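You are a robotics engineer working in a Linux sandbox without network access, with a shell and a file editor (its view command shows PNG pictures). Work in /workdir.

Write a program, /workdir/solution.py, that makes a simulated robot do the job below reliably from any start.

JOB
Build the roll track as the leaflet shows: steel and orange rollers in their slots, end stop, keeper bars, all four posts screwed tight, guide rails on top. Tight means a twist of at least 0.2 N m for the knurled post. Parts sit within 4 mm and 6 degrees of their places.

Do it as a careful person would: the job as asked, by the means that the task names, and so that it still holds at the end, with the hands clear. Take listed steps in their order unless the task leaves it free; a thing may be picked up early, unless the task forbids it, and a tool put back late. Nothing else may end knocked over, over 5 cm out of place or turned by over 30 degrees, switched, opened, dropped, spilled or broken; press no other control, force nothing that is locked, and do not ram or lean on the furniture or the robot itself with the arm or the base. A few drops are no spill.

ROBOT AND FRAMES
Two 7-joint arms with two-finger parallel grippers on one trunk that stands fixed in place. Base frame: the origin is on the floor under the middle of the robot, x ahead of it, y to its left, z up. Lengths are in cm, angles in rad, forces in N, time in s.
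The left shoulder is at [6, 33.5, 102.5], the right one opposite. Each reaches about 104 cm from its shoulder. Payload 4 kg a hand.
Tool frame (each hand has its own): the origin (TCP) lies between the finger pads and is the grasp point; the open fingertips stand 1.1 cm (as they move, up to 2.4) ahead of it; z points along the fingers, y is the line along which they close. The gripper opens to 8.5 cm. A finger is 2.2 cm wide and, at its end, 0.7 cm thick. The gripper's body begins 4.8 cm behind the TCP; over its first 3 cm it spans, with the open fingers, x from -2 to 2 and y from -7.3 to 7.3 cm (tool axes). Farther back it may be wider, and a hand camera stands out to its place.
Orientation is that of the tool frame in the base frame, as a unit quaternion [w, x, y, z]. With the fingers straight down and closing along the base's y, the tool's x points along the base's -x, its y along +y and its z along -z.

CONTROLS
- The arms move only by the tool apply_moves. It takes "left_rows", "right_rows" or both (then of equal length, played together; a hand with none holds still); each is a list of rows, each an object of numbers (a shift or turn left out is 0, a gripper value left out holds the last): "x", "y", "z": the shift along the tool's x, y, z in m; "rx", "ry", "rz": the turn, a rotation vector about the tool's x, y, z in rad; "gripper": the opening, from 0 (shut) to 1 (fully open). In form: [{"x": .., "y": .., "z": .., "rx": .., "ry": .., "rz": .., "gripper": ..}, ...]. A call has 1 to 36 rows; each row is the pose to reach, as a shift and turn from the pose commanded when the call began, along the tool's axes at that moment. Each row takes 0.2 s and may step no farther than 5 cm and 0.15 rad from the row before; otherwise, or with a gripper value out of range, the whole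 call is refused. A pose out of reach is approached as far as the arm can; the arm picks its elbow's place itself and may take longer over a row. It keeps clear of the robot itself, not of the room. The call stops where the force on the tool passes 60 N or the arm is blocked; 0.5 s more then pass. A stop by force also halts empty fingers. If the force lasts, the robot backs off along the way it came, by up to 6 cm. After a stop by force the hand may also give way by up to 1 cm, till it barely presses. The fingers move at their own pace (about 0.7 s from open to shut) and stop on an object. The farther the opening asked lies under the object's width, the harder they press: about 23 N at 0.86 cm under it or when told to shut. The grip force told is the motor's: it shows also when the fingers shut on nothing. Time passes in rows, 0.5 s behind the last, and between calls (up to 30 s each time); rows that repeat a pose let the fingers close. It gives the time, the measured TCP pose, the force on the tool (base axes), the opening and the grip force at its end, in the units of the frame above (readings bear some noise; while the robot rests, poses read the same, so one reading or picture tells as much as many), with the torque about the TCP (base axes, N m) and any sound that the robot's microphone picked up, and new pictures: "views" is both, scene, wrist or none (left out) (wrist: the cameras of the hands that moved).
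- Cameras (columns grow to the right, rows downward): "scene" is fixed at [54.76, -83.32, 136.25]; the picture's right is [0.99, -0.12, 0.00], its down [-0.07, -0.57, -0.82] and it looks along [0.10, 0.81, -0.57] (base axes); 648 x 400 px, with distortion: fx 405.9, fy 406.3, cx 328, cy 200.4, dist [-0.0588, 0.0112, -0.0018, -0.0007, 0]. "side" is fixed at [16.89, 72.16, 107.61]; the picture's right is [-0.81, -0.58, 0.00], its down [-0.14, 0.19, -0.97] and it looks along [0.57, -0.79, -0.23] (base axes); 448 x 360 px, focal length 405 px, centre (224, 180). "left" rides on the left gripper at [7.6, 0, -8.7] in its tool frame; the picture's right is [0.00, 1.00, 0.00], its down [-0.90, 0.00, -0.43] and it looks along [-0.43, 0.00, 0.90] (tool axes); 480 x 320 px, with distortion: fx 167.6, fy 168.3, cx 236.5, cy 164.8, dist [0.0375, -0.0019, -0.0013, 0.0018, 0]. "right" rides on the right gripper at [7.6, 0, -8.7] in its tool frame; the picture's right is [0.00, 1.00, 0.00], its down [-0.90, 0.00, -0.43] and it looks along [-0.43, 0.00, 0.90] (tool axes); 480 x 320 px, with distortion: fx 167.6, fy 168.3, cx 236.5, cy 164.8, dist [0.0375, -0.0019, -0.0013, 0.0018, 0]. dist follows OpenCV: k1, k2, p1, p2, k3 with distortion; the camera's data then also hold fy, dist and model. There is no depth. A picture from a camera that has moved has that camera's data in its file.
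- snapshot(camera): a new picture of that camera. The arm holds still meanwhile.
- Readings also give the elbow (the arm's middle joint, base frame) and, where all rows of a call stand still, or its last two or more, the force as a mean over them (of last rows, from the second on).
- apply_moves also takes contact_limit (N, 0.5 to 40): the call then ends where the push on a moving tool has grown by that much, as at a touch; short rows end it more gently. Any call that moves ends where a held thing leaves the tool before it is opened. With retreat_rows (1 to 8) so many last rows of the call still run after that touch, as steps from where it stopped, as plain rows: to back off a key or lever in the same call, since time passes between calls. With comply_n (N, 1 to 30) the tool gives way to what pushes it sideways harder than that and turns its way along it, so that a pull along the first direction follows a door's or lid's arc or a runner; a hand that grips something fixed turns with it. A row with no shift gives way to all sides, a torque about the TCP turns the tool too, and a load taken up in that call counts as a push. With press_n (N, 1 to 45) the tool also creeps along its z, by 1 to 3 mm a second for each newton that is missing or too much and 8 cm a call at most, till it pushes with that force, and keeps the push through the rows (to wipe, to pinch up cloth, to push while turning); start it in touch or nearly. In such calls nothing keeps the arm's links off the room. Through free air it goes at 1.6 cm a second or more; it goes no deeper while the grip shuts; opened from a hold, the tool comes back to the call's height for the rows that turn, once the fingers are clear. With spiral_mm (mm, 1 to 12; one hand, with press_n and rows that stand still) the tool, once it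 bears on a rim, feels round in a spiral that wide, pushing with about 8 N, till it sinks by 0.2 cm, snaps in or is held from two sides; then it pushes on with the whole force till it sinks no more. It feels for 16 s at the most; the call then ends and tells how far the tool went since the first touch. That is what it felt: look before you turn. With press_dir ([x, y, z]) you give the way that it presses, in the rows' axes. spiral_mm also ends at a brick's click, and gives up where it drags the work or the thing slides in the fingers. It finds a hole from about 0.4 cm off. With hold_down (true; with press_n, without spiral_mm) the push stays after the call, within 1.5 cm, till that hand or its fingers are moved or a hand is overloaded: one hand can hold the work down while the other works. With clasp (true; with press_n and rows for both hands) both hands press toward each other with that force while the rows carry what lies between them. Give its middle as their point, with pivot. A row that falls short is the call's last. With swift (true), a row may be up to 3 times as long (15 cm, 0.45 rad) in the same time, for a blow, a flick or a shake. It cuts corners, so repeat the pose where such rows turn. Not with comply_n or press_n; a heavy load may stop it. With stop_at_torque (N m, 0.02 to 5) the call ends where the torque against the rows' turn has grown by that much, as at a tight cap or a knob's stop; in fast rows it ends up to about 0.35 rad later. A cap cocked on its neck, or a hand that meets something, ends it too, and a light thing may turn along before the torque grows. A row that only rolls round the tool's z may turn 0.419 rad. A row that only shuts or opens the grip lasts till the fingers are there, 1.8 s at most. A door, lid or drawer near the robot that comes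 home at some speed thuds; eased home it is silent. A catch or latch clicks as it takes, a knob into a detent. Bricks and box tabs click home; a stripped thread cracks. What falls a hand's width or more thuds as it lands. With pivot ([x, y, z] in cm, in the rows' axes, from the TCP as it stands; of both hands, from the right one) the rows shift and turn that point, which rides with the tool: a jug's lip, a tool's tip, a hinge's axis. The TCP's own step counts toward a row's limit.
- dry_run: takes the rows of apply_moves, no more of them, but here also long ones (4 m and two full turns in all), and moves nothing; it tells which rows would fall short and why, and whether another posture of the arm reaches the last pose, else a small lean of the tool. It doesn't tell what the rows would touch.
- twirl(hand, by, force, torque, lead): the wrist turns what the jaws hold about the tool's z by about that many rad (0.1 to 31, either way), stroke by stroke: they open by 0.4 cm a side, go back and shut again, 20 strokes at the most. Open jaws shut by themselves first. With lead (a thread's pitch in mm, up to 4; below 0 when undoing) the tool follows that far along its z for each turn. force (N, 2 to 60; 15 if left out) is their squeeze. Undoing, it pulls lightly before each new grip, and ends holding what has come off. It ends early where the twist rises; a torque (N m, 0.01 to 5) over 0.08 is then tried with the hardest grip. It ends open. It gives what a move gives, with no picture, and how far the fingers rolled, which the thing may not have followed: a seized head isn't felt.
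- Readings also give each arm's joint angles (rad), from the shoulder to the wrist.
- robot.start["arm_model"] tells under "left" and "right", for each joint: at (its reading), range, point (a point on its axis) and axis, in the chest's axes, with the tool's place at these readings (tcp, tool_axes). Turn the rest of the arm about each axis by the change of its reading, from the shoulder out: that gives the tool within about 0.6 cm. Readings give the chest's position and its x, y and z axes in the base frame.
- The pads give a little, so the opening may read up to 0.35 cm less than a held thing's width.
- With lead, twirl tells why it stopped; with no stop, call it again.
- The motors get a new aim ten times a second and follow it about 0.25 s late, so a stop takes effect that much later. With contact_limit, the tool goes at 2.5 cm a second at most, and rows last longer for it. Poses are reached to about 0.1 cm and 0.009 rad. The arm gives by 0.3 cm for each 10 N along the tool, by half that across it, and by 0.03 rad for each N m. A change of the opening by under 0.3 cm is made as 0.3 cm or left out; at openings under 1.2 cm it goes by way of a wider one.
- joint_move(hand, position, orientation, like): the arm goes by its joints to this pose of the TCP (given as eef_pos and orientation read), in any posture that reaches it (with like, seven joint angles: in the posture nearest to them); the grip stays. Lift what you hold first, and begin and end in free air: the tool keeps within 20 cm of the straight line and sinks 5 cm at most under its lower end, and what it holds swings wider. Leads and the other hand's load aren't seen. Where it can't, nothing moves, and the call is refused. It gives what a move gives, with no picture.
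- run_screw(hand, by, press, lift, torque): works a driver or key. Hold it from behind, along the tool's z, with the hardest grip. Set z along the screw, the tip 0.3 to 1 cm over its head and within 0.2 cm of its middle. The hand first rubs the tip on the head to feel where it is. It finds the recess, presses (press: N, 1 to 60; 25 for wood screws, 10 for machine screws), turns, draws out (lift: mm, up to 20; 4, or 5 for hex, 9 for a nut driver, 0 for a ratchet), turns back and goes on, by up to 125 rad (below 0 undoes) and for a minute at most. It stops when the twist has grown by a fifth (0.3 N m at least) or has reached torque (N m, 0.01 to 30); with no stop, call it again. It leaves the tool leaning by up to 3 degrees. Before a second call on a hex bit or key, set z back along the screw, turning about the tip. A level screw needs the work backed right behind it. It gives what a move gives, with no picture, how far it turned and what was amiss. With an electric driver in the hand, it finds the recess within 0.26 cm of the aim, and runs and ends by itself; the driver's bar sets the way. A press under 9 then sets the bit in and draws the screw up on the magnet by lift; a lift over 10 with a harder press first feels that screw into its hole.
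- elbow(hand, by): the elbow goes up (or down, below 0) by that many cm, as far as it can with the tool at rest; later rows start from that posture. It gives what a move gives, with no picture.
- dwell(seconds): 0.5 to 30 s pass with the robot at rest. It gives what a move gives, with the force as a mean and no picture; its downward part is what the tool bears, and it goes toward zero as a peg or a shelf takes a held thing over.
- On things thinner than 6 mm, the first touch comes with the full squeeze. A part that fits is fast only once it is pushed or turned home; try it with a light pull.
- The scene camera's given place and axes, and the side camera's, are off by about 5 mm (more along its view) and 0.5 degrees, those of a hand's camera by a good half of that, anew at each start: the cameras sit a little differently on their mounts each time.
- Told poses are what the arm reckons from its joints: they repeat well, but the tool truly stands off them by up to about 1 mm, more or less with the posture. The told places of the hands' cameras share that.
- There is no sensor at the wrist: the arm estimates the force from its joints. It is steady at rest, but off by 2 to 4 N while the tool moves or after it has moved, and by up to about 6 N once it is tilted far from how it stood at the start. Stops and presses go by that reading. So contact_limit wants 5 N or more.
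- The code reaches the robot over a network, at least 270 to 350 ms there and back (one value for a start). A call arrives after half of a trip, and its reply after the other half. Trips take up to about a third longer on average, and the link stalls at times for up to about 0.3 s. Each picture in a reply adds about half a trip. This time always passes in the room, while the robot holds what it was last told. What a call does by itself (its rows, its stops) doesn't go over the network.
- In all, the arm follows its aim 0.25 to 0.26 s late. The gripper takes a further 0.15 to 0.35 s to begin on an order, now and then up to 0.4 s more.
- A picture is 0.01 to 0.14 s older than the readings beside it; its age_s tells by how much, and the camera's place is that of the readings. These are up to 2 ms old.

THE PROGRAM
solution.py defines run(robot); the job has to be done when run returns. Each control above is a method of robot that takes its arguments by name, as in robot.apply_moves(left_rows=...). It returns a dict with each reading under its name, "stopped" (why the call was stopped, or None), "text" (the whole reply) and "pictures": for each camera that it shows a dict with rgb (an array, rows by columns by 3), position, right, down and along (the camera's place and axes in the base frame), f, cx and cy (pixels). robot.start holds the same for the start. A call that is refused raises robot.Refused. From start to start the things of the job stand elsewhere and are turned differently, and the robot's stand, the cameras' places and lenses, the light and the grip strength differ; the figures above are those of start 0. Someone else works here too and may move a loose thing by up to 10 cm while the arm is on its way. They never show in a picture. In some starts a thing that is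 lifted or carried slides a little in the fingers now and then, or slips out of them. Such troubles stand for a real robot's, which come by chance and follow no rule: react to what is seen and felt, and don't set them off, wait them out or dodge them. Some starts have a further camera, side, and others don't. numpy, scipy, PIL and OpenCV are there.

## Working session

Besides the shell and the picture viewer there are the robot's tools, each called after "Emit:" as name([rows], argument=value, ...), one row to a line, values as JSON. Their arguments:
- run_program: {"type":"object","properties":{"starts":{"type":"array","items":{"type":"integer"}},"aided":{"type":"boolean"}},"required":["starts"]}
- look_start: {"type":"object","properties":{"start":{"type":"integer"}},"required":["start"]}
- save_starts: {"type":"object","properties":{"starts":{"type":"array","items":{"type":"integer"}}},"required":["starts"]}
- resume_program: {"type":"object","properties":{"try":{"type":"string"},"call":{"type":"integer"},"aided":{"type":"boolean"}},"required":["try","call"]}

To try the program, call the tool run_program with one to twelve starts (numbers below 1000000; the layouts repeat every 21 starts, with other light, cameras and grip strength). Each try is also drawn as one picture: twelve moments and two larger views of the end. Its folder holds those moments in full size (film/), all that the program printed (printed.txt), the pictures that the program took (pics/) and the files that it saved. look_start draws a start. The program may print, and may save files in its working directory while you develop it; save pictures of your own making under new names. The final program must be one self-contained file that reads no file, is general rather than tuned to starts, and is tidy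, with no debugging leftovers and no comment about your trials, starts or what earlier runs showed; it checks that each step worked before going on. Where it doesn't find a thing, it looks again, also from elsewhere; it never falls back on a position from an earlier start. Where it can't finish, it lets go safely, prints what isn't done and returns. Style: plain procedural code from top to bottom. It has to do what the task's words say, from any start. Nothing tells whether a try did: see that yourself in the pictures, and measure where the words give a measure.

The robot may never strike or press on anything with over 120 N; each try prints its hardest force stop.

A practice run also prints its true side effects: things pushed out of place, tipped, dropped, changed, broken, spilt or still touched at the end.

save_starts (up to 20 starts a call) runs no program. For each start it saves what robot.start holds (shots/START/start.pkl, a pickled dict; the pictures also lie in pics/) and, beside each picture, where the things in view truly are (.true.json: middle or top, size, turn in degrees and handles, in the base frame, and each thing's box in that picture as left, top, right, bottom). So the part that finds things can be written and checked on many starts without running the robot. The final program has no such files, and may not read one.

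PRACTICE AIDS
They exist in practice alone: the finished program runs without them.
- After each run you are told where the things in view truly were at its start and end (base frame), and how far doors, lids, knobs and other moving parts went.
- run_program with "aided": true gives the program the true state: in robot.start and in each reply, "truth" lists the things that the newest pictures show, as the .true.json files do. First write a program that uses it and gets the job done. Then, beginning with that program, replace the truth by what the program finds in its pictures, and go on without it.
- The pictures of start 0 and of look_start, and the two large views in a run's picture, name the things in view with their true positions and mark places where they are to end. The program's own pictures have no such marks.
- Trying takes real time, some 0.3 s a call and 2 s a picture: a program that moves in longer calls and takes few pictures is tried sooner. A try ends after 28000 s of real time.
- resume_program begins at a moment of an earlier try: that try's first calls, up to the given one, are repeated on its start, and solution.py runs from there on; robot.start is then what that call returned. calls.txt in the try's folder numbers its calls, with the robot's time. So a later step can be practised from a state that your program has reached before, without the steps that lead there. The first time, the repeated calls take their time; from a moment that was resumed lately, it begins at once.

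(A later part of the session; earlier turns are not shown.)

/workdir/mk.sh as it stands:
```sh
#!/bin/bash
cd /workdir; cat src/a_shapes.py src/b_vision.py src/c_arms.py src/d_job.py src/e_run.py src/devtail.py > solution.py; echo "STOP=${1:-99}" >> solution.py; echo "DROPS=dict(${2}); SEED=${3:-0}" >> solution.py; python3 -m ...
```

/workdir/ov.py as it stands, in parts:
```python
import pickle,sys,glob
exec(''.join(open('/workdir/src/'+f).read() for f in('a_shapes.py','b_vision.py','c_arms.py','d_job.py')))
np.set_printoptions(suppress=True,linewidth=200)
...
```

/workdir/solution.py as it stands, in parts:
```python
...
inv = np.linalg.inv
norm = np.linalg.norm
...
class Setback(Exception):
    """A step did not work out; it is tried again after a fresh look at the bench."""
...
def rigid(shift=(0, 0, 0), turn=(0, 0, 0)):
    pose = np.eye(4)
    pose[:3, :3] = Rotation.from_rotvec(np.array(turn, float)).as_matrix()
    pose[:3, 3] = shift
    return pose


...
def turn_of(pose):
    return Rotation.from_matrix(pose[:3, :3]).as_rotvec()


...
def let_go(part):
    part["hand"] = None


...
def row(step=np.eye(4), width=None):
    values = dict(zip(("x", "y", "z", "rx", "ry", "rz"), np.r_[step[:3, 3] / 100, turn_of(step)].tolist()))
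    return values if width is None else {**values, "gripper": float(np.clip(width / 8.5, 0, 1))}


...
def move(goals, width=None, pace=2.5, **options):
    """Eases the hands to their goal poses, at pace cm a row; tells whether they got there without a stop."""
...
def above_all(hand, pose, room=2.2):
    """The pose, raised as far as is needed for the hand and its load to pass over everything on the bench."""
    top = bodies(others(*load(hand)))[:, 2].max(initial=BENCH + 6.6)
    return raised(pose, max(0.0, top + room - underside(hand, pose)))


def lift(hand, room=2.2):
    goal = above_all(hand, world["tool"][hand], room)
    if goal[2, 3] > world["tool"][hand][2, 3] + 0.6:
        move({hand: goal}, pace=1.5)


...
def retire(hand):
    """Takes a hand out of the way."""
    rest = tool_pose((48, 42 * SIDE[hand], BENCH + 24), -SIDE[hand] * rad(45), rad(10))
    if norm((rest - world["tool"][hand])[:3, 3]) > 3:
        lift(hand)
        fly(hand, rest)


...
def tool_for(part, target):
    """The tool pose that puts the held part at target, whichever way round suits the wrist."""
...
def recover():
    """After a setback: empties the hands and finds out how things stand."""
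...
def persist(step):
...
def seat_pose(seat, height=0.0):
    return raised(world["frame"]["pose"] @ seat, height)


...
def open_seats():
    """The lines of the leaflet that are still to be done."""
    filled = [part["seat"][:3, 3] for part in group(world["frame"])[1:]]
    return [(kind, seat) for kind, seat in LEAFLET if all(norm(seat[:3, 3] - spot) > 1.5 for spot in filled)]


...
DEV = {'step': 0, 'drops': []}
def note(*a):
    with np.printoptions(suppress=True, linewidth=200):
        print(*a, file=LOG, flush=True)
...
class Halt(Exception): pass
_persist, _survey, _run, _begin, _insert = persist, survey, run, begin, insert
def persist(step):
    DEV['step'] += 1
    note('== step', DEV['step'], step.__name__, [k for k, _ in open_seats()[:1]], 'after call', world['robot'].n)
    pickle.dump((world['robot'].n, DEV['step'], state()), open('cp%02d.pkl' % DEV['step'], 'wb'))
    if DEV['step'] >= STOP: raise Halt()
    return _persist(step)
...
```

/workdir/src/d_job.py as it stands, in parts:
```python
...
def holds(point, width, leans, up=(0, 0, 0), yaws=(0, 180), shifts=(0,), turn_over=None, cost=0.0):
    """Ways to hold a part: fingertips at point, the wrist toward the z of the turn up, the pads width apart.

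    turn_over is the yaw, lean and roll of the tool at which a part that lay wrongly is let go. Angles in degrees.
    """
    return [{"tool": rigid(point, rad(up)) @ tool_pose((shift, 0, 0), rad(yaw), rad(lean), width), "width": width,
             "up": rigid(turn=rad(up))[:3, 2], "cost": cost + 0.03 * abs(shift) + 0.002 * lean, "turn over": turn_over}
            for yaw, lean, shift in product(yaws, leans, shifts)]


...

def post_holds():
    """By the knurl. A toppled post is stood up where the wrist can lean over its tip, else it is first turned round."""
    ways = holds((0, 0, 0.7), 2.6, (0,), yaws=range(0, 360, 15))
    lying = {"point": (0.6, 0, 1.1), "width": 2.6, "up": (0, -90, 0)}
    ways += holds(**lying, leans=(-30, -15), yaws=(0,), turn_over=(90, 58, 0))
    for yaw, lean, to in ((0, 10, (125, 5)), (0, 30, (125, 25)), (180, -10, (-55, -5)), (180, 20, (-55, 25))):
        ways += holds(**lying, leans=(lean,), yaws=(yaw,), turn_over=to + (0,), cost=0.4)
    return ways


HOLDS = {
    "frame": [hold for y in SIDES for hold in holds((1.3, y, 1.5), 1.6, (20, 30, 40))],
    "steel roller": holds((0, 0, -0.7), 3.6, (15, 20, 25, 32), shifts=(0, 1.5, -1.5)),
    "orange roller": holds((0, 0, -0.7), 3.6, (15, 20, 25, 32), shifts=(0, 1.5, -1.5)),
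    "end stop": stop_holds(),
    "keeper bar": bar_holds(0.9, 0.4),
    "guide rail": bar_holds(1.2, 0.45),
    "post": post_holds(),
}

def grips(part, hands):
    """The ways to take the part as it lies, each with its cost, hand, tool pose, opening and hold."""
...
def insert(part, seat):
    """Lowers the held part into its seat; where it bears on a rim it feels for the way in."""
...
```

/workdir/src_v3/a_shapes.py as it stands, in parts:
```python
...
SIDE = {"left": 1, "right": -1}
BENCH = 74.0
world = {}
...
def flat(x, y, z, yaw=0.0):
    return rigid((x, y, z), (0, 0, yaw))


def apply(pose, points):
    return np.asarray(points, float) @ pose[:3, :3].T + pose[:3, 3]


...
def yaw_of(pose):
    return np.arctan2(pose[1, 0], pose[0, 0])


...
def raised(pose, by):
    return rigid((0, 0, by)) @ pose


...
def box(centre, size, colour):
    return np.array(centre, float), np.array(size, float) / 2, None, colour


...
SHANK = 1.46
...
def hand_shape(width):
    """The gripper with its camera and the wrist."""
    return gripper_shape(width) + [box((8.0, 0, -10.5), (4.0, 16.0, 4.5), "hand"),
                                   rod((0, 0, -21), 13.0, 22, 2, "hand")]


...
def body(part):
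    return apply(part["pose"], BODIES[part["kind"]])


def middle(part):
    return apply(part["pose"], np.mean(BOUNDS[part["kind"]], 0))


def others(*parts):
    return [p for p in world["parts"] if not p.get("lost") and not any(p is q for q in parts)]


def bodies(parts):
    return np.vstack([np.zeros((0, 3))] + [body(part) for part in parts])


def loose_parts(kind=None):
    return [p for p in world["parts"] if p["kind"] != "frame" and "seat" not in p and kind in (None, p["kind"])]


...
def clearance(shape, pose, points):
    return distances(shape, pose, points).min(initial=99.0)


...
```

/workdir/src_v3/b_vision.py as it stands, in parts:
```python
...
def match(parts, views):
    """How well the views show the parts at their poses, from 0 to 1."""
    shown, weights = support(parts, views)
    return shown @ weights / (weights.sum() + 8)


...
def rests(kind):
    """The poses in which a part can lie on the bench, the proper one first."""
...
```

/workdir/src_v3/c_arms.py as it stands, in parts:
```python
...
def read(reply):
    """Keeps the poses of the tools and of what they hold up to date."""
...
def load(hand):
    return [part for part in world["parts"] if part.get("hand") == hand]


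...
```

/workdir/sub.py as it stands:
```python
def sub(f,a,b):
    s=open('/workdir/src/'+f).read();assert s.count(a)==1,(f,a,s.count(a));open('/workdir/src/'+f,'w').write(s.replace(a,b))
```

```bash
cd /workdir; cat > t_over.py <<'EOF'
import re,sys,numpy as np
# start posts (x,y,yaw), end posts (x,y,yaw), frame end (x,y,yaw)
D={
116:([(58.2,35.9,-112),(64.8,-23.9,-90),(66.5,32.4,-95),(56.7,-33.6,-124)],[(78.2,6.9,-173),(63.6,-9.0,-76),(64.0,7.2,-153),(77.8,-9.3,-94)],-91),
117:([(57.4,32.8,-75),(57.1,-33.4,-94),(62.6,36.0,-107),(61.6,-31.3,-91)],[(69.5,8.3,-140),(83.5,-8,-57),(83.7,8.2,175),(69.3,-7.9,-58)],-91),
121:([(57.2,34.9,-100),(57.7,-31.9,-93),(58.0,30.3,-89),(64.7,-31.0,-61)],[(83.2,10.8,-162),(82.2,-5.4,-68),(69.1,11.7,-151),(68,-4.5,-34)],-94),
122:([(63.2,38.9,-117),(57.0,-35.0,-76),(61.7,31.4,-91),(64.6,-32.7,-88)],[(78.6,12,-161),(82.3,-3.8,-28),(64.8,8.8,-134),(68.4,-7,-41)],-77),
123:([(56.3,31.3,-67),(54.1,-32.0,-85),(63.1,33.5,-100),(63.7,-30.5,-81)],[(64.2,8.3,-126),(77.8,-8.4,-57),(78.3,7.8,-159),(63.6,-7.9,-51)],-92),
124:([(57.0,33.7,-119),(58.3,-34.0,-81),(65.3,32.6,-72),(66.6,-21.4,-100)],[(77.5,8.5,-176),(77.8,-7.6,-49),(63.3,8.3,-131),(63.6,-7.9,-96)],-89),
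118:([(64.7,22.1,-91),(58.5,-37.7,-99),(65.9,34.6,-96),(60.2,-32.7,-101)],[(67.3,10.1,-157),(79.9,-7.4,-77),(81.5,8.7,-158),(65.7,-6,-79)],-96),
119:([(57.9,36.7,-81),(55.6,-35.6,-112),(65.8,19.5,-106),(62.8,-35.9,-56)],[(80,8.1,-141),(64.2,-6.5,-125),(65.9,9.6,158),(78.3,-8,-30)],-96),
120:([(55.1,35.2,-104),(59.0,-31.8,-90),(64.4,34.6,-60),(66.5,-30.5,-92)],[(76.7,11.4,-168),(76.8,-4.8,-73),(62.5,11.3,-124),(62.6,-4.9,-70)],-89)}
import pickle,glob
exec(open('src/a_shapes.py').read())
for s,(a,b,fy) in D.items():
    L=open('runs/031_start%d/log.txt'%s).read()
    cps=sorted(glob.glob('runs/031_start%d/cp*.pkl'%s))
    w=pickle.load(open(cps[12],'rb'))[2]; f0=np.degrees(yaw_of(w['frame']['pose']))
    rot=(fy-f0+90)%180-90
    out=[]
    for blk in L.split('CAPTURE')[1:]:
        m=re.match(r' (\w+) from \(\[([-\d.]+), ([-\d.]+)\], ([-\d.]+)\) tool yaw ([-\d.]+) .* grip ([\d.]+)',blk)
        x,y,y0,y1,g=map(float,m.groups()[1:])
        i=int(np.argmin([np.hypot(x-p[0],y-p[1]) for p in a]))
        over=(a[i][2]+y1-y0-(b[i][2]-rot)+180)%360-180
        st=re.findall(r'stroke ([\d.]+) (\w+)',blk.split('== step')[0])
        out.append('%5.1f (n%d)'%(over,len(st)))
    print(s,'grip',g,*out,'crack' in L)
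EOF
python3 t_over.py; grep -h "heard" runs/031_*/log.txt | cut -c1-60 | sort | uniq -c
```

```text
116 grip 30.6  14.4 (n2)  14.3 (n1)  12.3 (n2)  15.5 (n2) False
117 grip 42.6  14.7 (n3)  14.1 (n1)  14.4 (n1)  15.5 (n1) False
121 grip 35.0  13.1 (n3)  13.5 (n3)  13.0 (n1)  14.0 (n3) False
122 grip 36.8  12.3 (n4)  11.4 (n3)  11.2 (n3)  14.0 (n2) False
123 grip 26.1  12.4 (n3)  13.3 (n2)  11.7 (n2)  14.8 (n3) False
124 grip 43.5  13.1 (n2)  14.2 (n2)  14.9 (n2)  15.0 (n2) False
118 grip 41.8  11.5 (n4)  20.4 (n2)  12.1 (n5)  14.2 (n4) False
119 grip 31.9  14.1 (n2)  15.1 (n2)  14.8 (n4)  49.2 (n3) False
120 grip 45.4  15.2 (n1)  28.8 (n1)  16.8 (n1)  17.5 (n2) False
      1    TEXT heard: thud | stopped in row 9 (right hand): the hel
```

```bash
cd /workdir; cat > /tmp/ed.py <<'EOF'
import sys,re; sys.path.insert(0,'/workdir')
from sub import sub
f='d_job.py'
s=open('src/'+f).read()
a=s.index('def post_holds(');b=s.index('HOLDS = {')
s=s[:a]+'''def post_holds():
    """By the knurl. A toppled post is stood up where the wrist can lean over its tip, else it is first turned round.

    Where a finger has no room beside the knurl, it is taken by the shank, or end to end.
    """
    ways = holds((0, 0, 0.7), 2.6, (0,), yaws=range(0, 360, 15))
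    for yaw, lean, to, cost in ((0, -30, (90, 58, 0), 0.0), (0, -15, (90, 58, 0), 0.0),
                                (0, 10, (125, 5, 0), 0.4), (0, 30, (125, 25, 0), 0.4),
                                (180, -10, (-55, -5, 0), 0.4), (180, 20, (-55, 25, 0), 0.4)):
        ways += holds((0.6, 0, 1.1), 2.6, (lean,), (0, -90, 0), (yaw,), turn_over=to, cost=cost)
        if abs(lean) < 30:
            ways += holds((0.4, 0, 3.6), SHANK, (lean,), (0, -90, 0), (yaw,), turn_over=to, cost=cost + 0.4)
    for aside, lean in product((0, 0.6, -0.6), (-10, 0, 12)):
        ways += holds((0.7, aside, 3.05), 6.1, (lean,), (0, -100, 0), (90, 270), turn_over=(35, lean, 0),
                      cost=0.8 + 0.1 * abs(aside))
    return ways


'''+s[b:]
open('src/'+f,'w').write(s)
EOF
python3 /tmp/ed.py; cat > t_postcov.py <<'EOF'
import sys; sys.path.insert(0,'/workdir')
from ov import *
from collections import Counter
run='031_start115'
n,_,w=pickle.load(open('/workdir/runs/%s/cp10.pkl'%run,'rb'))
world.clear();world.update(w)
world['reply']=pickle.load(open(sorted(glob.glob('/workdir/runs/%s/r0*.pkl'%run))[0],'rb'))
p=loose_parts('post')[1]; F=world['frame']
rng=np.random.default_rng(0)
def info():
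    pl=grips(p,SIDE)
    if not pl: return None
    c,hand,pose,wide,hold=pl[0]
    ar=bodies(others(p))
    return round(min(clearance(hand_shape(wide),raised(pose,u),ar) for u in (0,2,4)),2),hold['width'],hold['turn over'],hand
import matplotlib; matplotlib.use('Agg'); import matplotlib.pyplot as plt
fig,ax=plt.subplots(figsize=(12,7)); B=bodies(others(p)); ax.plot(B[:,1],B[:,0],',',c='gray')
res=Counter()
for k in range(int(sys.argv[1])):
    while True:
        x,y,yaw=rng.uniform(51.5,82),rng.uniform(-24,24),rng.uniform(-np.pi,np.pi)
        p['pose']=flat(x,y,BENCH,yaw)@rests('post')[1]
        g=clearance([box((0,0,2),(30.8,15.8,8),'blue')],F['pose'],body(p))
        if (0<g<0.3 if k%3 else g>0.3) and middle(p)[0]>52: break
    r=info(); cls='none' if r is None else 'ok' if r[0]>-0.05 else 'tight' if r[0]>-.25 else 'bad'
    res[('touch' if k%3 else 'free',cls)]+=1
    if r: res[r[1]]+=1
    e=apply(p['pose'],[(0,0,0),(0,0,6)]); c={'none':'k','ok':'g','tight':'orange','bad':'r'}[cls]
    ax.plot(e[:,1],e[:,0],c=c); ax.plot(e[0,1],e[0,0],'o',c=c)
print(sorted(res.items(),key=str)); ax.set_aspect(1); ax.set_xlim(32,-32); fig.savefig('pics/cov.png',dpi=80)
EOF
time python3 t_postcov.py 150
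```

```text
Traceback (most recent call last):
  File "/workdir/t_postcov.py", line 16, in <module>
    import matplotlib; matplotlib.use('Agg'); import matplotlib.pyplot as plt
    ^^^^^^^^^^^^^^^^^
ModuleNotFoundError: No module named 'matplotlib'

real	0m0.336s
user	0m0.477s
sys	0m0.043s
```

```bash
cd /workdir; python3 - <<'EOF'
s=open('t_postcov.py').read()
s=s.replace("import matplotlib; matplotlib.use('Agg'); import matplotlib.pyplot as plt\nfig,ax=plt.subplots(figsize=(12,7)); B=bodies(others(p)); ax.plot(B[:,1],B[:,0],',',c='gray')",
"im=np.full((640,960,3),255,'u1'); px=lambda q:(int(480-15*q[1]),int(640-15*(q[0]-46)))\nfor q in bodies(others(p)): cv2.circle(im,px(q),1,(170,170,170),-1)")
s=s.replace("c={'none':'k','ok':'g','tight':'orange','bad':'r'}[cls]","c={'none':(0,0,0),'ok':(0,170,0),'tight':(0,160,255),'bad':(0,0,255)}[cls]")
s=s.replace("ax.plot(e[:,1],e[:,0],c=c); ax.plot(e[0,1],e[0,0],'o',c=c)","cv2.line(im,px(e[0]),px(e[1]),c,1,16); cv2.circle(im,px(e[0]),4,c,-1)")
s=s.replace("; ax.set_aspect(1); ax.set_xlim(32,-32); fig.savefig('pics/cov.png',dpi=80)","; cv2.imwrite('pics/cov.png',im)")
open('t_postcov.py','w').write(s)
EOF
time python3 t_postcov.py 180
```

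```text
[(('free', 'bad'), 8), (('free', 'none'), 3), (('free', 'ok'), 49), (('touch', 'bad'), 38), (('touch', 'ok'), 72), (('touch', 'tight'), 10), (1.46, 14), (2.6, 98), (6.1, 65)]
real	3m51.830s
user	3m36.218s
sys	0m15.369s
```

View /workdir/pics/cov.png

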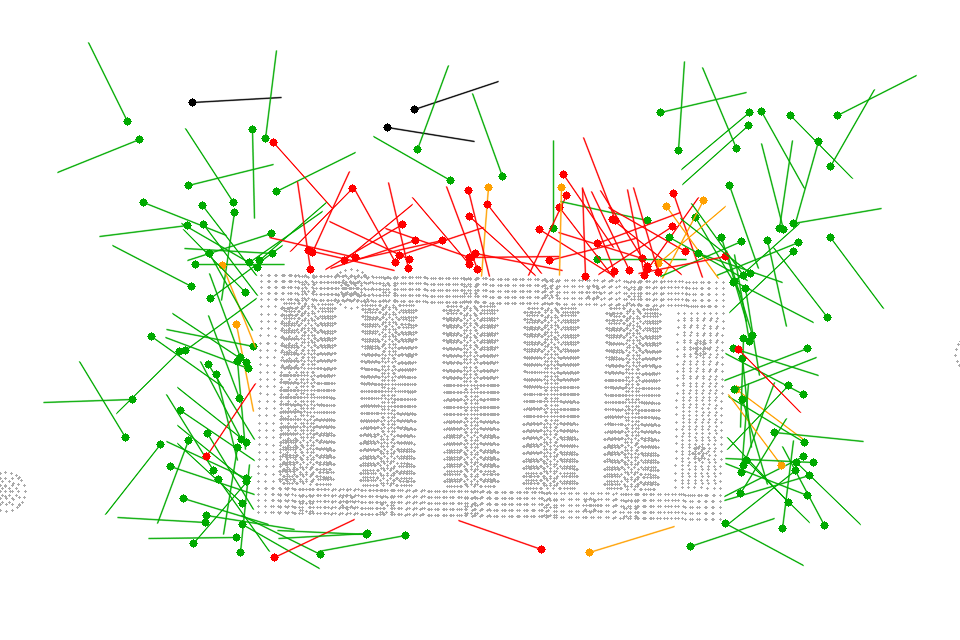

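```bash
cd /workdir; cat > exp4.py <<'EOF'

def pressed_stroke(hand, roll, height, limit): return True
def insert(part, seat):
    rng = np.random.default_rng([DEV['step'], len(DEV['drops']), SEED, int(abs(world['home'][0, 3]) * 10)])
    if part['kind'] == 'post' and DEV['drops'].count(DEV['step']) < 2 and len(DEV['drops']) < 6:
        DEV['drops'].append(DEV['step']); hand = part['hand']
        retire('left' if hand == 'right' else 'right')
        a = world['tool'][hand]
        if rng.random() < 0.3:
            move({hand: raised(a, rng.uniform(7, 12.5))}); rows = [row(width=part['width'] + 1.0)]; s = 0
        else:
            lift(hand); a = world['tool'][hand]; w = inv(a) @ above_all(hand, tool_for(part, seat_pose(seat, 2)))
            n = int(np.ceil(max(norm(w[:3, 3]) / 2.5, norm(turn_of(w)) / 0.095))); s = rng.uniform(0.15, 0.8)
            sh = np.arange(1, n + 1) / n; sh = sh ** 2 * (3 - 2 * sh)
            rows = [row(rigid(w[:3, 3] * t, turn_of(w) * t), part['width'] + 1.0 if t > s else 0) for t in sh]
        note('DROP TEST', round(s, 2), middle(part).round(1), seat_pose(seat)[:2, 3].round(1))
        r = world['robot'].apply_moves(**{hand + '_rows': rows}); read(r)
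        part['pose'] = raised(flat(*(a @ rigid(w[:3, 3] * min(1, s + .25)))[:2, 3], BENCH), 0) if s else part['pose']
        let_go(part); part['lost'] = True
        raise Setback('dropped')
    return _insert(part, seat)
def _persist(step):
    last = []
    for attempt in range(15):
        try:
            if attempt: recover()
            return step()
        except Setback as setback:
            note("SETBACK", setback); last.append(str(setback))
            if len(last) > 3 and len(set(last[-4:])) == 1: break
        except RuntimeError as e:
            note('ERROR', e); break
    p = world['busy']; note('GIVEN UP', p['kind'], middle(p).round(1), p['pose'][2, :3].round(2), p['lost']); print('given up', middle(p).round(1), p['lost'])
    if p['kind'] != 'post': raise Halt()
    world['parts'] = [q for q in world['parts'] if q is not p]; world['busy'] = world['frame']
    for h in SIDE: lift(h)
def build():
    while open_seats()[0][0] != 'guide rail' and loose_parts('post') and len(DEV['drops']) < 6:
        persist(install_next)
    raise Halt()
EOF
./mk.sh; cat exp4.py >> solution.py; python3 -m py_compile solution.py
```

```text
(no output)
```

Emit:
run_program(starts=[115,116,117,121,122,123,124,120])

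```text
start 115: the program ran to its end; ended at 2074 s after 580 calls; force stops 0; side effects: none; picture: runs/032_start115/film.png
truly, at the start (base frame, cm): track frame middle [76.7, -0.1, 77.3], turned -94.0 degrees; steel roller middle [73.2, 23.3, 76.4], turned -108.0 degrees; steel roller middle [78.1, -31.0, 76.4], turned -96.0 degrees; rubber brake roller middle [77.6, 36.6, 76.4], turned -108.0 degrees; steel roller middle [78.8, -24.0, 76.4], turned -96.0 degrees; rubber brake roller middle [75.4, 29.9, 76.4], turned -108.0 degrees; end stop middle [70.6, -39.8, 76.5], turned -80.0 degrees; keeper bar middle [61.5, 17.1, 74.4], turned -96.0 degrees; guide rail middle [55.2, 14.5, 74.6], turned -93.0 degrees; keeper bar middle [60.8, -9.7, 74.4], turned -89.0 degrees; guide rail middle [54.4, -18.8, 74.6], turned -92.0 degrees; knurled post middle [55.9, 31.5, 77.0], turned -80.0 degrees; knurled post middle [57.4, -35.2, 77.0], turned -54.0 degrees; knurled post middle [60.7, 36.9, 77.0], turned -61.0 degrees; knurled post middle [65.0, -33.0, 77.0], turned -102.0 degrees; short roller rack middle [78.5, -27.4, 74.5], turned -96.0 degrees
truly, at the end (base frame, cm): track frame middle [62.0, -0.5, 77.3], turned -91.0 degrees; steel roller middle [62.2, 11.7, 78.0], turned -91.0 degrees; steel roller middle [61.9, -4.6, 78.0], turned -91.0 degrees; rubber brake roller middle [61.9, 0.8, 78.0], turned -91.0 degrees; steel roller middle [62.0, 6.3, 78.0], turned -91.0 degrees; rubber brake roller middle [61.8, -10.0, 78.0], turned -91.0 degrees; end stop middle [61.7, -14.4, 79.5], turned -91.0 degrees; keeper bar middle [69.1, 0.7, 78.9], turned -91.0 degrees; guide rail middle [66.1, 61.0, 74.6], turned 0.0 degrees; keeper bar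 middle [54.8, 1.0, 78.9], turned -91.0 degrees; guide rail middle [66.1, -62.7, 74.6], turned -171.0 degrees; knurled post middle [69.2, 8.8, 82.4], turned -138.0 degrees; knurled post middle [69.0, -7.4, 82.4], turned -11.0 degrees; knurled post middle [55.0, 9.1, 82.4], turned 13.0 degrees; knurled post middle [65.0, -33.0, 77.0], turned -102.0 degrees; long roller rack middle [75.5, 30.0, 74.5], turned -108.0 degrees

start 116: the program ran to its end; ended at 1945 s after 559 calls; force stops 0; side effects: trk post d was dropped, not set down; trk post c was dropped, not set down; picture: runs/032_start116/film.png
truly, at the start (base frame, cm): track frame middle [72.6, -2.4, 77.3], turned -93.0 degrees; steel roller middle [77.4, 23.0, 76.4], turned -96.0 degrees; steel roller middle [76.6, -31.4, 76.4], turned -95.0 degrees; rubber brake roller middle [78.8, 36.9, 76.4], turned -96.0 degrees; steel roller middle [77.2, -24.5, 76.4], turned -95.0 degrees; rubber brake roller middle [78.1, 30.0, 76.4], turned -96.0 degrees; end stop middle [75.6, -41.7, 76.5], turned -85.0 degrees; keeper bar middle [61.0, 14.5, 74.4], turned -90.0 degrees; guide rail middle [54.8, 13.3, 74.6], turned -95.0 degrees; keeper bar middle [61.0, -14.5, 74.4], turned -90.0 degrees; guide rail middle [57.2, -16.1, 74.6], turned -91.0 degrees; knurled post middle [58.2, 35.9, 77.0], turned -112.0 degrees; knurled post middle [64.8, -23.9, 77.0], turned -90.0 degrees; knurled post middle [66.5, 32.4, 77.0], turned -95.0 degrees; knurled post middle [56.7, -33.6, 77.0], turned -124.0 degrees; short roller rack middle [76.9, -27.8, 74.5], turned -95.0 degrees
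truly, at the end (base frame, cm): track frame middle [62.3, -2.1, 77.3], turned -92.0 degrees; steel roller middle [62.7, 10.0, 78.0], turned -92.0 degrees; steel roller middle [62.2, -6.2, 78.0], turned -92.0 degrees; rubber brake roller middle [62.0, -11.5, 78.0], turned -92.0 degrees; steel roller middle [62.5, 4.7, 78.0], turned -92.0 degrees; rubber brake roller middle [62.2, -0.8, 78.0], turned -91.0 degrees; end stop middle [61.9, -16.1, 79.5], turned -92.0 degrees; keeper bar middle [55.2, -0.5, 78.9], turned -91.0 degrees; guide rail middle [66.0, 61.0, 74.6], turned 0.0 degrees; keeper bar middle [69.4, -0.9, 78.9], turned -92.0 degrees; guide rail middle [66.0, -57.0, 74.6], turned 180.0 degrees; knurled post middle [69.6, 7.2, 82.4], turned -82.0 degrees; knurled post middle [64.8, -23.9, 77.0], turned -90.0 degrees; knurled post middle [55.4, 7.6, 82.4], turned -87.0 degrees; knurled post middle [69.2, -9.0, 82.4], turned -22.0 degrees; long roller rack middle [78.1, 30.0, 74.5], turned -96.0 degrees

start 117: the program ran to its end; ended at 1851 s after 584 calls; force stops 0; side effects: trk post b was dropped, not set down; trk post c was dropped, not set down; picture: runs/032_start117/film.png
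truly, at the start (base frame, cm): track frame middle [78.9, -0.9, 77.3], turned -90.0 degrees; steel roller middle [75.4, 19.6, 76.4], turned -94.0 degrees; steel roller middle [74.0, -30.9, 76.4], turned -94.0 degrees; rubber brake roller middle [76.4, 33.6, 76.4], turned -94.0 degrees; steel roller middle [74.4, -23.9, 76.4], turned -94.0 degrees; rubber brake roller middle [75.9, 26.6, 76.4], turned -94.0 degrees; end stop middle [67.6, -37.6, 76.5], turned -78.0 degrees; keeper bar middle [61.2, 13.9, 74.4], turned -95.0 degrees; guide rail middle [56.3, 14.5, 74.6], turned -90.0 degrees; keeper bar middle [60.4, -13.4, 74.4], turned -93.0 degrees; guide rail middle [53.9, -13.1, 74.6], turned -88.0 degrees; knurled post middle [57.4, 32.8, 77.0], turned -75.0 degrees; knurled post middle [57.1, -33.4, 77.0], turned -94.0 degrees; knurled post middle [62.6, 36.0, 77.0], turned -107.0 degrees; knurled post middle [61.6, -31.3, 77.0], turned -91.0 degrees; short roller rack middle [74.2, -27.2, 74.5], turned -94.0 degrees
truly, at the end (base frame, cm): track frame middle [61.7, -1.3, 77.3], turned -90.0 degrees; steel roller middle [61.8, 10.9, 78.0], turned -90.0 degrees; steel roller middle [61.7, -5.3, 78.0], turned -90.0 degrees; rubber brake roller middle [61.7, 0.1, 78.0], turned -90.0 degrees; steel roller middle [61.7, 5.5, 78.0], turned -90.0 degrees; rubber brake roller middle [61.5, -10.7, 78.0], turned -90.0 degrees; end stop middle [61.5, -15.1, 79.5], turned -90.0 degrees; keeper bar middle [68.8, 0.0, 78.9], turned -90.0 degrees; guide rail middle [66.0, 60.9, 74.6], turned 0.0 degrees; keeper bar middle [54.6, 0.2, 78.9], turned -90.0 degrees; guide rail middle [65.9, -61.0, 74.6], turned 180.0 degrees; knurled post middle [68.8, 8.2, 82.4], turned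 130.0 degrees; knurled post middle [68.7, -8.0, 82.4], turned 131.0 degrees; knurled post middle [65.8, 15.1, 75.0], turned 72.0 degrees; knurled post middle [61.6, -31.3, 77.0], turned -91.0 degrees; short roller rack middle [74.2, -27.3, 74.5], turned -94.0 degrees
given up [65.  15.2 75. ] False

start 121: the program ran to its end; ended at 1888 s after 548 calls; force stops 0; side effects: none; picture: runs/032_start121/film.png
truly, at the start (base frame, cm): track frame middle [78.0, 2.3, 77.3], turned -94.0 degrees; steel roller middle [73.7, 25.8, 76.4], turned -100.0 degrees; steel roller middle [76.1, -28.8, 76.4], turned -66.0 degrees; rubber brake roller middle [76.2, 39.5, 76.4], turned -100.0 degrees; steel roller middle [73.3, -22.4, 76.4], turned -66.0 degrees; rubber brake roller middle [75.0, 32.6, 76.4], turned -100.0 degrees; end stop middle [63.7, -39.5, 76.5], turned -64.0 degrees; keeper bar middle [62.6, 13.5, 74.4], turned -91.0 degrees; guide rail middle [56.4, 14.0, 74.6], turned -82.0 degrees; keeper bar middle [61.2, -13.9, 74.4], turned -90.0 degrees; guide rail middle [56.2, -14.5, 74.6], turned -89.0 degrees; knurled post middle [57.2, 34.9, 77.0], turned -100.0 degrees; knurled post middle [57.7, -31.9, 77.0], turned -93.0 degrees; knurled post middle [58.0, 30.3, 77.0], turned -89.0 degrees; knurled post middle [64.7, -31.0, 77.0], turned -61.0 degrees; long roller rack middle [75.0, 32.8, 74.5], turned -100.0 degrees
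truly, at the end (base frame, cm): track frame middle [62.0, 1.6, 77.3], turned -89.0 degrees; steel roller middle [61.7, 13.8, 78.0], turned -89.0 degrees; steel roller middle [62.1, -2.3, 78.0], turned -89.0 degrees; rubber brake roller middle [62.0, 3.0, 78.0], turned -89.0 degrees; steel roller middle [61.9, 8.4, 78.0], turned -89.0 degrees; rubber brake roller middle [62.2, -7.8, 78.0], turned -89.0 degrees; end stop middle [62.4, -12.2, 79.5], turned -89.0 degrees; keeper bar middle [69.1, 3.1, 78.9], turned -89.0 degrees; guide rail middle [66.0, 61.1, 74.6], turned 0.0 degrees; keeper bar middle [54.8, 2.8, 78.9], turned -89.0 degrees; guide rail middle [66.1, -61.0, 74.6], turned -180.0 degrees; knurled post middle [68.9, 11.3, 82.4], turned 178.0 degrees; knurled post middle [69.3, -4.9, 82.4], turned -11.0 degrees; knurled post middle [54.7, 11.0, 82.4], turned 48.0 degrees; knurled post middle [64.7, -31.0, 77.0], turned -61.0 degrees; long roller rack middle [75.0, 32.7, 74.5], turned -100.0 degrees

start 122: the program ran to its end; ended at 1918 s after 570 calls; force stops 0; side effects: trk post a was dropped, not set down; trk post c was dropped, not set down; trk post b was dropped, not set down; picture: runs/032_start122/film.png
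truly, at the start (base frame, cm): track frame middle [75.9, 0.9, 77.3], turned -76.0 degrees; steel roller middle [72.8, 24.3, 76.4], turned -103.0 degrees; steel roller middle [78.1, -29.4, 76.4], turned -76.0 degrees; rubber brake roller middle [75.9, 37.9, 76.4], turned -103.0 degrees; steel roller middle [76.4, -22.6, 76.4], turned -76.0 degrees; rubber brake roller middle [74.4, 31.1, 76.4], turned -103.0 degrees; end stop middle [70.8, -41.6, 76.5], turned -104.0 degrees; keeper bar middle [61.4, 15.8, 74.4], turned -91.0 degrees; guide rail middle [54.9, 14.3, 74.6], turned -87.0 degrees; keeper bar middle [60.5, -14.4, 74.4], turned -94.0 degrees; guide rail middle [53.8, -17.6, 74.6], turned -91.0 degrees; knurled post middle [63.2, 38.9, 77.0], turned -117.0 degrees; knurled post middle [57.0, -35.0, 77.0], turned -76.0 degrees; knurled post middle [61.7, 31.4, 77.0], turned -91.0 degrees; knurled post middle [64.6, -32.7, 77.0], turned -88.0 degrees; short roller rack middle [77.2, -25.8, 74.5], turned -76.0 degrees
truly, at the end (base frame, cm): track frame middle [62.1, 0.4, 77.3], turned -90.0 degrees; steel roller middle [62.2, 12.6, 78.0], turned -90.0 degrees; steel roller middle [62.1, -3.6, 78.0], turned -90.0 degrees; rubber brake roller middle [62.1, 1.8, 78.0], turned -91.0 degrees; steel roller middle [62.1, 7.2, 78.0], turned -90.0 degrees; rubber brake roller middle [62.1, -8.9, 78.0], turned -90.0 degrees; end stop middle [62.0, -13.4, 79.5], turned -91.0 degrees; keeper bar middle [69.3, 1.8, 78.9], turned -90.0 degrees; guide rail middle [66.0, 60.9, 74.6], turned 0.0 degrees; keeper bar middle [55.0, 1.8, 78.9], turned -90.0 degrees; guide rail middle [66.0, -58.9, 74.6], turned 180.0 degrees; knurled post middle [69.3, 9.9, 82.4], turned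 14.0 degrees; knurled post middle [69.2, -6.3, 82.4], turned -136.0 degrees; knurled post middle [55.1, 10.0, 82.4], turned -34.0 degrees; knurled post middle [64.6, -32.7, 77.0], turned -88.0 degrees; long roller rack middle [74.8, 31.3, 74.5], turned -101.0 degrees

start 123: the program ran to its end; ended at 2387 s after 663 calls; force stops 0; side effects: trk post a on the floor; trk post b was dropped, not set down; trk post d was dropped, not set down; trk post a was dropped, not set down; picture: runs/032_start123/film.png
truly, at the start (base frame, cm): track frame middle [73.0, -0.9, 77.3], turned -92.0 degrees; steel roller middle [71.4, 23.0, 76.4], turned -126.0 degrees; steel roller middle [78.2, -30.0, 76.4], turned -81.0 degrees; rubber brake roller middle [79.6, 34.4, 76.4], turned -126.0 degrees; steel roller middle [77.0, -23.1, 76.4], turned -81.0 degrees; rubber brake roller middle [75.5, 28.7, 76.4], turned -126.0 degrees; end stop middle [62.4, -40.8, 76.5], turned -126.0 degrees; keeper bar middle [60.6, 14.6, 74.4], turned -89.0 degrees; guide rail middle [55.7, 13.4, 74.6], turned -89.0 degrees; keeper bar middle [60.3, -13.3, 74.4], turned -88.0 degrees; guide rail middle [55.1, -15.3, 74.6], turned -94.0 degrees; knurled post middle [56.3, 31.3, 77.0], turned -67.0 degrees; knurled post middle [54.1, -32.0, 77.0], turned -85.0 degrees; knurled post middle [63.1, 33.5, 77.0], turned -100.0 degrees; knurled post middle [63.7, -30.5, 77.0], turned -81.0 degrees; short roller rack middle [77.6, -26.4, 74.5], turned -81.0 degrees
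truly, at the end (base frame, cm): track frame middle [62.1, -1.5, 77.3], turned -91.0 degrees; steel roller middle [62.4, 10.7, 78.0], turned -91.0 degrees; steel roller middle [62.0, -5.5, 78.0], turned -92.0 degrees; rubber brake roller middle [61.8, -10.9, 78.0], turned -92.0 degrees; steel roller middle [62.3, 5.4, 78.0], turned -91.0 degrees; rubber brake roller middle [62.1, -0.1, 78.0], turned -91.0 degrees; end stop middle [61.8, -15.3, 79.5], turned -92.0 degrees; keeper bar middle [55.0, 0.1, 78.9], turned -92.0 degrees; guide rail middle [66.1, 60.9, 74.6], turned 0.0 degrees; keeper bar middle [69.3, -0.2, 78.9], turned -91.0 degrees; guide rail middle [66.0, -57.0, 74.6], turned 180.0 degrees; knurled post middle [53.8, 33.8, 1.0], turned -22.0 degrees; knurled post middle [69.1, -8.3, 82.4], turned 107.0 degrees; knurled post middle [69.5, 7.9, 82.4], turned 31.0 degrees; knurled post middle [55.3, 8.2, 82.4], turned -74.0 degrees; long roller rack middle [75.5, 28.7, 74.5], turned -126.0 degrees
given up [56.2 31.4 85.9] True

start 124: the program ran to its end; ended at 1639 s after 483 calls; force stops 0; side effects: trk post b on the floor; trk post b was dropped, not set down; trk post c was dropped, not set down; trk post d was dropped, not set down; picture: runs/032_start124/film.png
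truly, at the start (base frame, cm): track frame middle [72.6, -0.7, 77.3], turned -88.0 degrees; steel roller middle [75.9, 21.1, 76.4], turned -101.0 degrees; steel roller middle [79.1, -30.7, 76.4], turned -83.0 degrees; rubber brake roller middle [78.6, 34.9, 76.4], turned -101.0 degrees; steel roller middle [78.3, -23.7, 76.4], turned -84.0 degrees; rubber brake roller middle [77.3, 28.0, 76.4], turned -101.0 degrees; end stop middle [70.5, -40.9, 76.5], turned -124.0 degrees; keeper bar middle [60.3, 15.7, 74.4], turned -93.0 degrees; guide rail middle [55.8, 12.4, 74.6], turned -88.0 degrees; keeper bar middle [60.6, -11.8, 74.4], turned -94.0 degrees; guide rail middle [55.7, -15.2, 74.6], turned -92.0 degrees; knurled post middle [57.0, 33.7, 77.0], turned -119.0 degrees; knurled post middle [58.3, -34.0, 77.0], turned -81.0 degrees; knurled post middle [65.3, 32.6, 77.0], turned -72.0 degrees; knurled post middle [66.6, -21.4, 77.0], turned -100.0 degrees; long roller rack middle [77.3, 28.1, 74.5], turned -101.0 degrees
truly, at the end (base frame, cm): track frame middle [62.1, -1.1, 77.3], turned -91.0 degrees; steel roller middle [62.4, 11.1, 78.0], turned -91.0 degrees; steel roller middle [61.9, -5.1, 78.0], turned -91.0 degrees; rubber brake roller middle [62.1, 0.3, 78.0], turned -91.0 degrees; steel roller middle [62.2, 5.7, 78.0], turned -91.0 degrees; rubber brake roller middle [61.9, -10.5, 78.0], turned -91.0 degrees; end stop middle [61.7, -15.0, 79.5], turned -92.0 degrees; keeper bar middle [69.2, 0.1, 78.9], turned -92.0 degrees; guide rail middle [65.9, 61.0, 74.6], turned 0.0 degrees; keeper bar middle [55.0, 0.4, 78.9], turned -91.0 degrees; guide rail middle [65.9, -57.9, 74.6], turned 180.0 degrees; knurled post middle [69.4, 8.2, 82.4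], turned 158.0 degrees; knurled post middle [64.7, -44.4, 1.0], turned -45.0 degrees; knurled post middle [58.0, 54.8, 77.0], turned -117.0 degrees; knurled post middle [69.0, -8.0, 82.4], turned -104.0 degrees; short roller rack middle [78.8, -27.3, 74.5], turned -83.0 degrees
given up [ 60.8 -19.7  75. ] False

start 120: the program ran to its end; ended at 1796 s after 535 calls; force stops 0; side effects: none; picture: runs/032_start120/film.png
truly, at the start (base frame, cm): track frame middle [71.6, 2.2, 77.3], turned -89.0 degrees; steel roller middle [74.4, 24.6, 76.4], turned -104.0 degrees; steel roller middle [77.5, -28.7, 76.4], turned -77.0 degrees; rubber brake roller middle [77.8, 38.2, 76.4], turned -104.0 degrees; steel roller middle [75.9, -21.9, 76.4], turned -77.0 degrees; rubber brake roller middle [76.1, 31.4, 76.4], turned -104.0 degrees; end stop middle [75.9, -41.5, 76.5], turned -59.0 degrees; keeper bar middle [59.9, 16.4, 74.4], turned -91.0 degrees; guide rail middle [56.2, 14.9, 74.6], turned -91.0 degrees; keeper bar middle [60.1, -13.0, 74.4], turned -90.0 degrees; guide rail middle [54.9, -13.5, 74.6], turned -95.0 degrees; knurled post middle [55.1, 35.2, 77.0], turned -104.0 degrees; knurled post middle [59.0, -31.8, 77.0], turned -90.0 degrees; knurled post middle [64.4, 34.6, 77.0], turned -60.0 degrees; knurled post middle [66.5, -30.5, 77.0], turned -92.0 degrees; short roller rack middle [76.6, -25.1, 74.5], turned -77.0 degrees
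truly, at the end (base frame, cm): track frame middle [61.7, 1.6, 77.3], turned -89.0 degrees; steel roller middle [61.4, 13.8, 78.0], turned -89.0 degrees; steel roller middle [61.8, -2.3, 78.0], turned -89.0 degrees; rubber brake roller middle [61.6, 3.0, 78.0], turned -89.0 degrees; steel roller middle [61.5, 8.4, 78.0], turned -89.0 degrees; rubber brake roller middle [61.9, -7.7, 78.0], turned -89.0 degrees; end stop middle [62.0, -12.3, 79.5], turned -88.0 degrees; keeper bar middle [68.8, 3.2, 78.9], turned -89.0 degrees; guide rail middle [66.2, 61.0, 74.6], turned 0.0 degrees; keeper bar middle [54.6, 2.9, 78.9], turned -89.0 degrees; guide rail middle [66.0, -61.0, 74.6], turned 180.0 degrees; knurled post middle [68.6, 11.3, 82.4], turned 8.0 degrees; knurled post middle [69.0, -4.9, 82.4], turned -47.0 degrees; knurled post middle [54.4, 11.0, 82.4], turned -114.0 degrees; knurled post middle [66.5, -30.5, 77.0], turned -92.0 degrees; long roller rack middle [76.2, 31.6, 74.5], turned -104.0 degrees
```

```bash
cd /workdir; ls; ls runs | tail -20; wc -l src/*; cat fin.py; cat mk.sh
```

```text
__pycache__
col.py
dev.py
exp1.py
exp2.py
exp3.py
exp4.py
exp_head.py
fin.py
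final_v1.py
final_v2.py
geo.py
geo2.py
lib0.py
mk.sh
op.py
ov.py
pics
res.sh
resume.pkl
runs
shots
shp.py
solution.py
src
src_v1
src_v2
src_v3
start0
sub.py
t_104.py
t_109.py
t_110.py
t_along.py
t_any.py
t_cam.py
t_cls.py
t_col.py
t_cov.py
t_dbg.py
t_hold.py
t_hole.py
t_leaf.py
t_lst.py
t_off.py
t_over.py
t_postcov.py
t_push.py
t_seat.py
t_seq.py
t_sl2.py
t_slide.py
t_stat.py
t_sv.py
t_thr.py
t_tmp.py
tools_list.py
vis0.py
030_start113
030_start114
031_start115
031_start116
031_start117
031_start118
031_start119
031_start120
031_start121
031_start122
031_start123
031_start124
032_start115
032_start116
032_start117
032_start120
032_start121
032_start122
032_start123
032_start124
  206 src/a_shapes.py
  431 src/b_vision.py
  158 src/c_arms.py
  656 src/d_job.py
   69 src/devtail.py
   34 src/e_run.py
 1554 total
import re,ast
parts=[open('src/'+f).read().strip('\n') for f in('a_shapes.py','b_vision.py','c_arms.py','d_job.py','e_run.py')]
s='\n\n\n'.join(parts)+'\n'
s=''.join(l for l in s.splitlines(True) if not l.lstrip().startswith('note('))
s=re.sub(r'\n{4,}','\n\n\n',s)
open('solution.py','w').write(s)
t=ast.parse(s)
used={n.id for n in ast.walk(t) if isinstance(n,ast.Name) and isinstance(n.ctx,ast.Load)}
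import builtins
top=set()
for n in t.body:
    if isinstance(n,(ast.FunctionDef,ast.ClassDef)): top.add(n.name)
    elif isinstance(n,ast.Assign): top|={x.id for y in n.targets for x in ast.walk(y) if isinstance(x,ast.Name)}
    elif isinstance(n,(ast.Import,ast.ImportFrom)): top|={(a.asname or a.name) for a in n.names}
print('unused top:',top-used-{'run'})
for f in t.body:
    if isinstance(f,ast.FunctionDef):
        st={n.id for n in ast.walk(f) if isinstance(n,ast.Name) and isinstance(n.ctx,ast.Store)}|{a.arg for a in ast.walk(f) if isinstance(a,ast.arg)}|{g.name for g in ast.walk(f) if isinstance(g,ast.FunctionDef)}|{h.name for h in ast.walk(f) if isinstance(h,ast.ExceptHandler) and h.name}
        ld={n.id for n in ast.walk(f) if isinstance(n,ast.Name) and isinstance(n.ctx,ast.Load)}
        if st-ld-{'_',f.name}: print(f.name,'unused',st-ld-{'_',f.name})
        if ld-st-top-set(dir(builtins)): print(f.name,'UNDEFINED',ld-st-top-set(dir(builtins)))
print(len(s.splitlines()),'lines; long:',[i for i,l in enumerate(s.splitlines(),1) if len(l)>120])
#!/bin/bash
cd /workdir; cat src/a_shapes.py src/b_vision.py src/c_arms.py src/d_job.py src/e_run.py src/devtail.py > solution.py; echo "STOP=${1:-99}" >> solution.py; echo "DROPS=dict(${2}); SEED=${3:-0}" >> solution.py; python3 -m py_compile solution.py
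```

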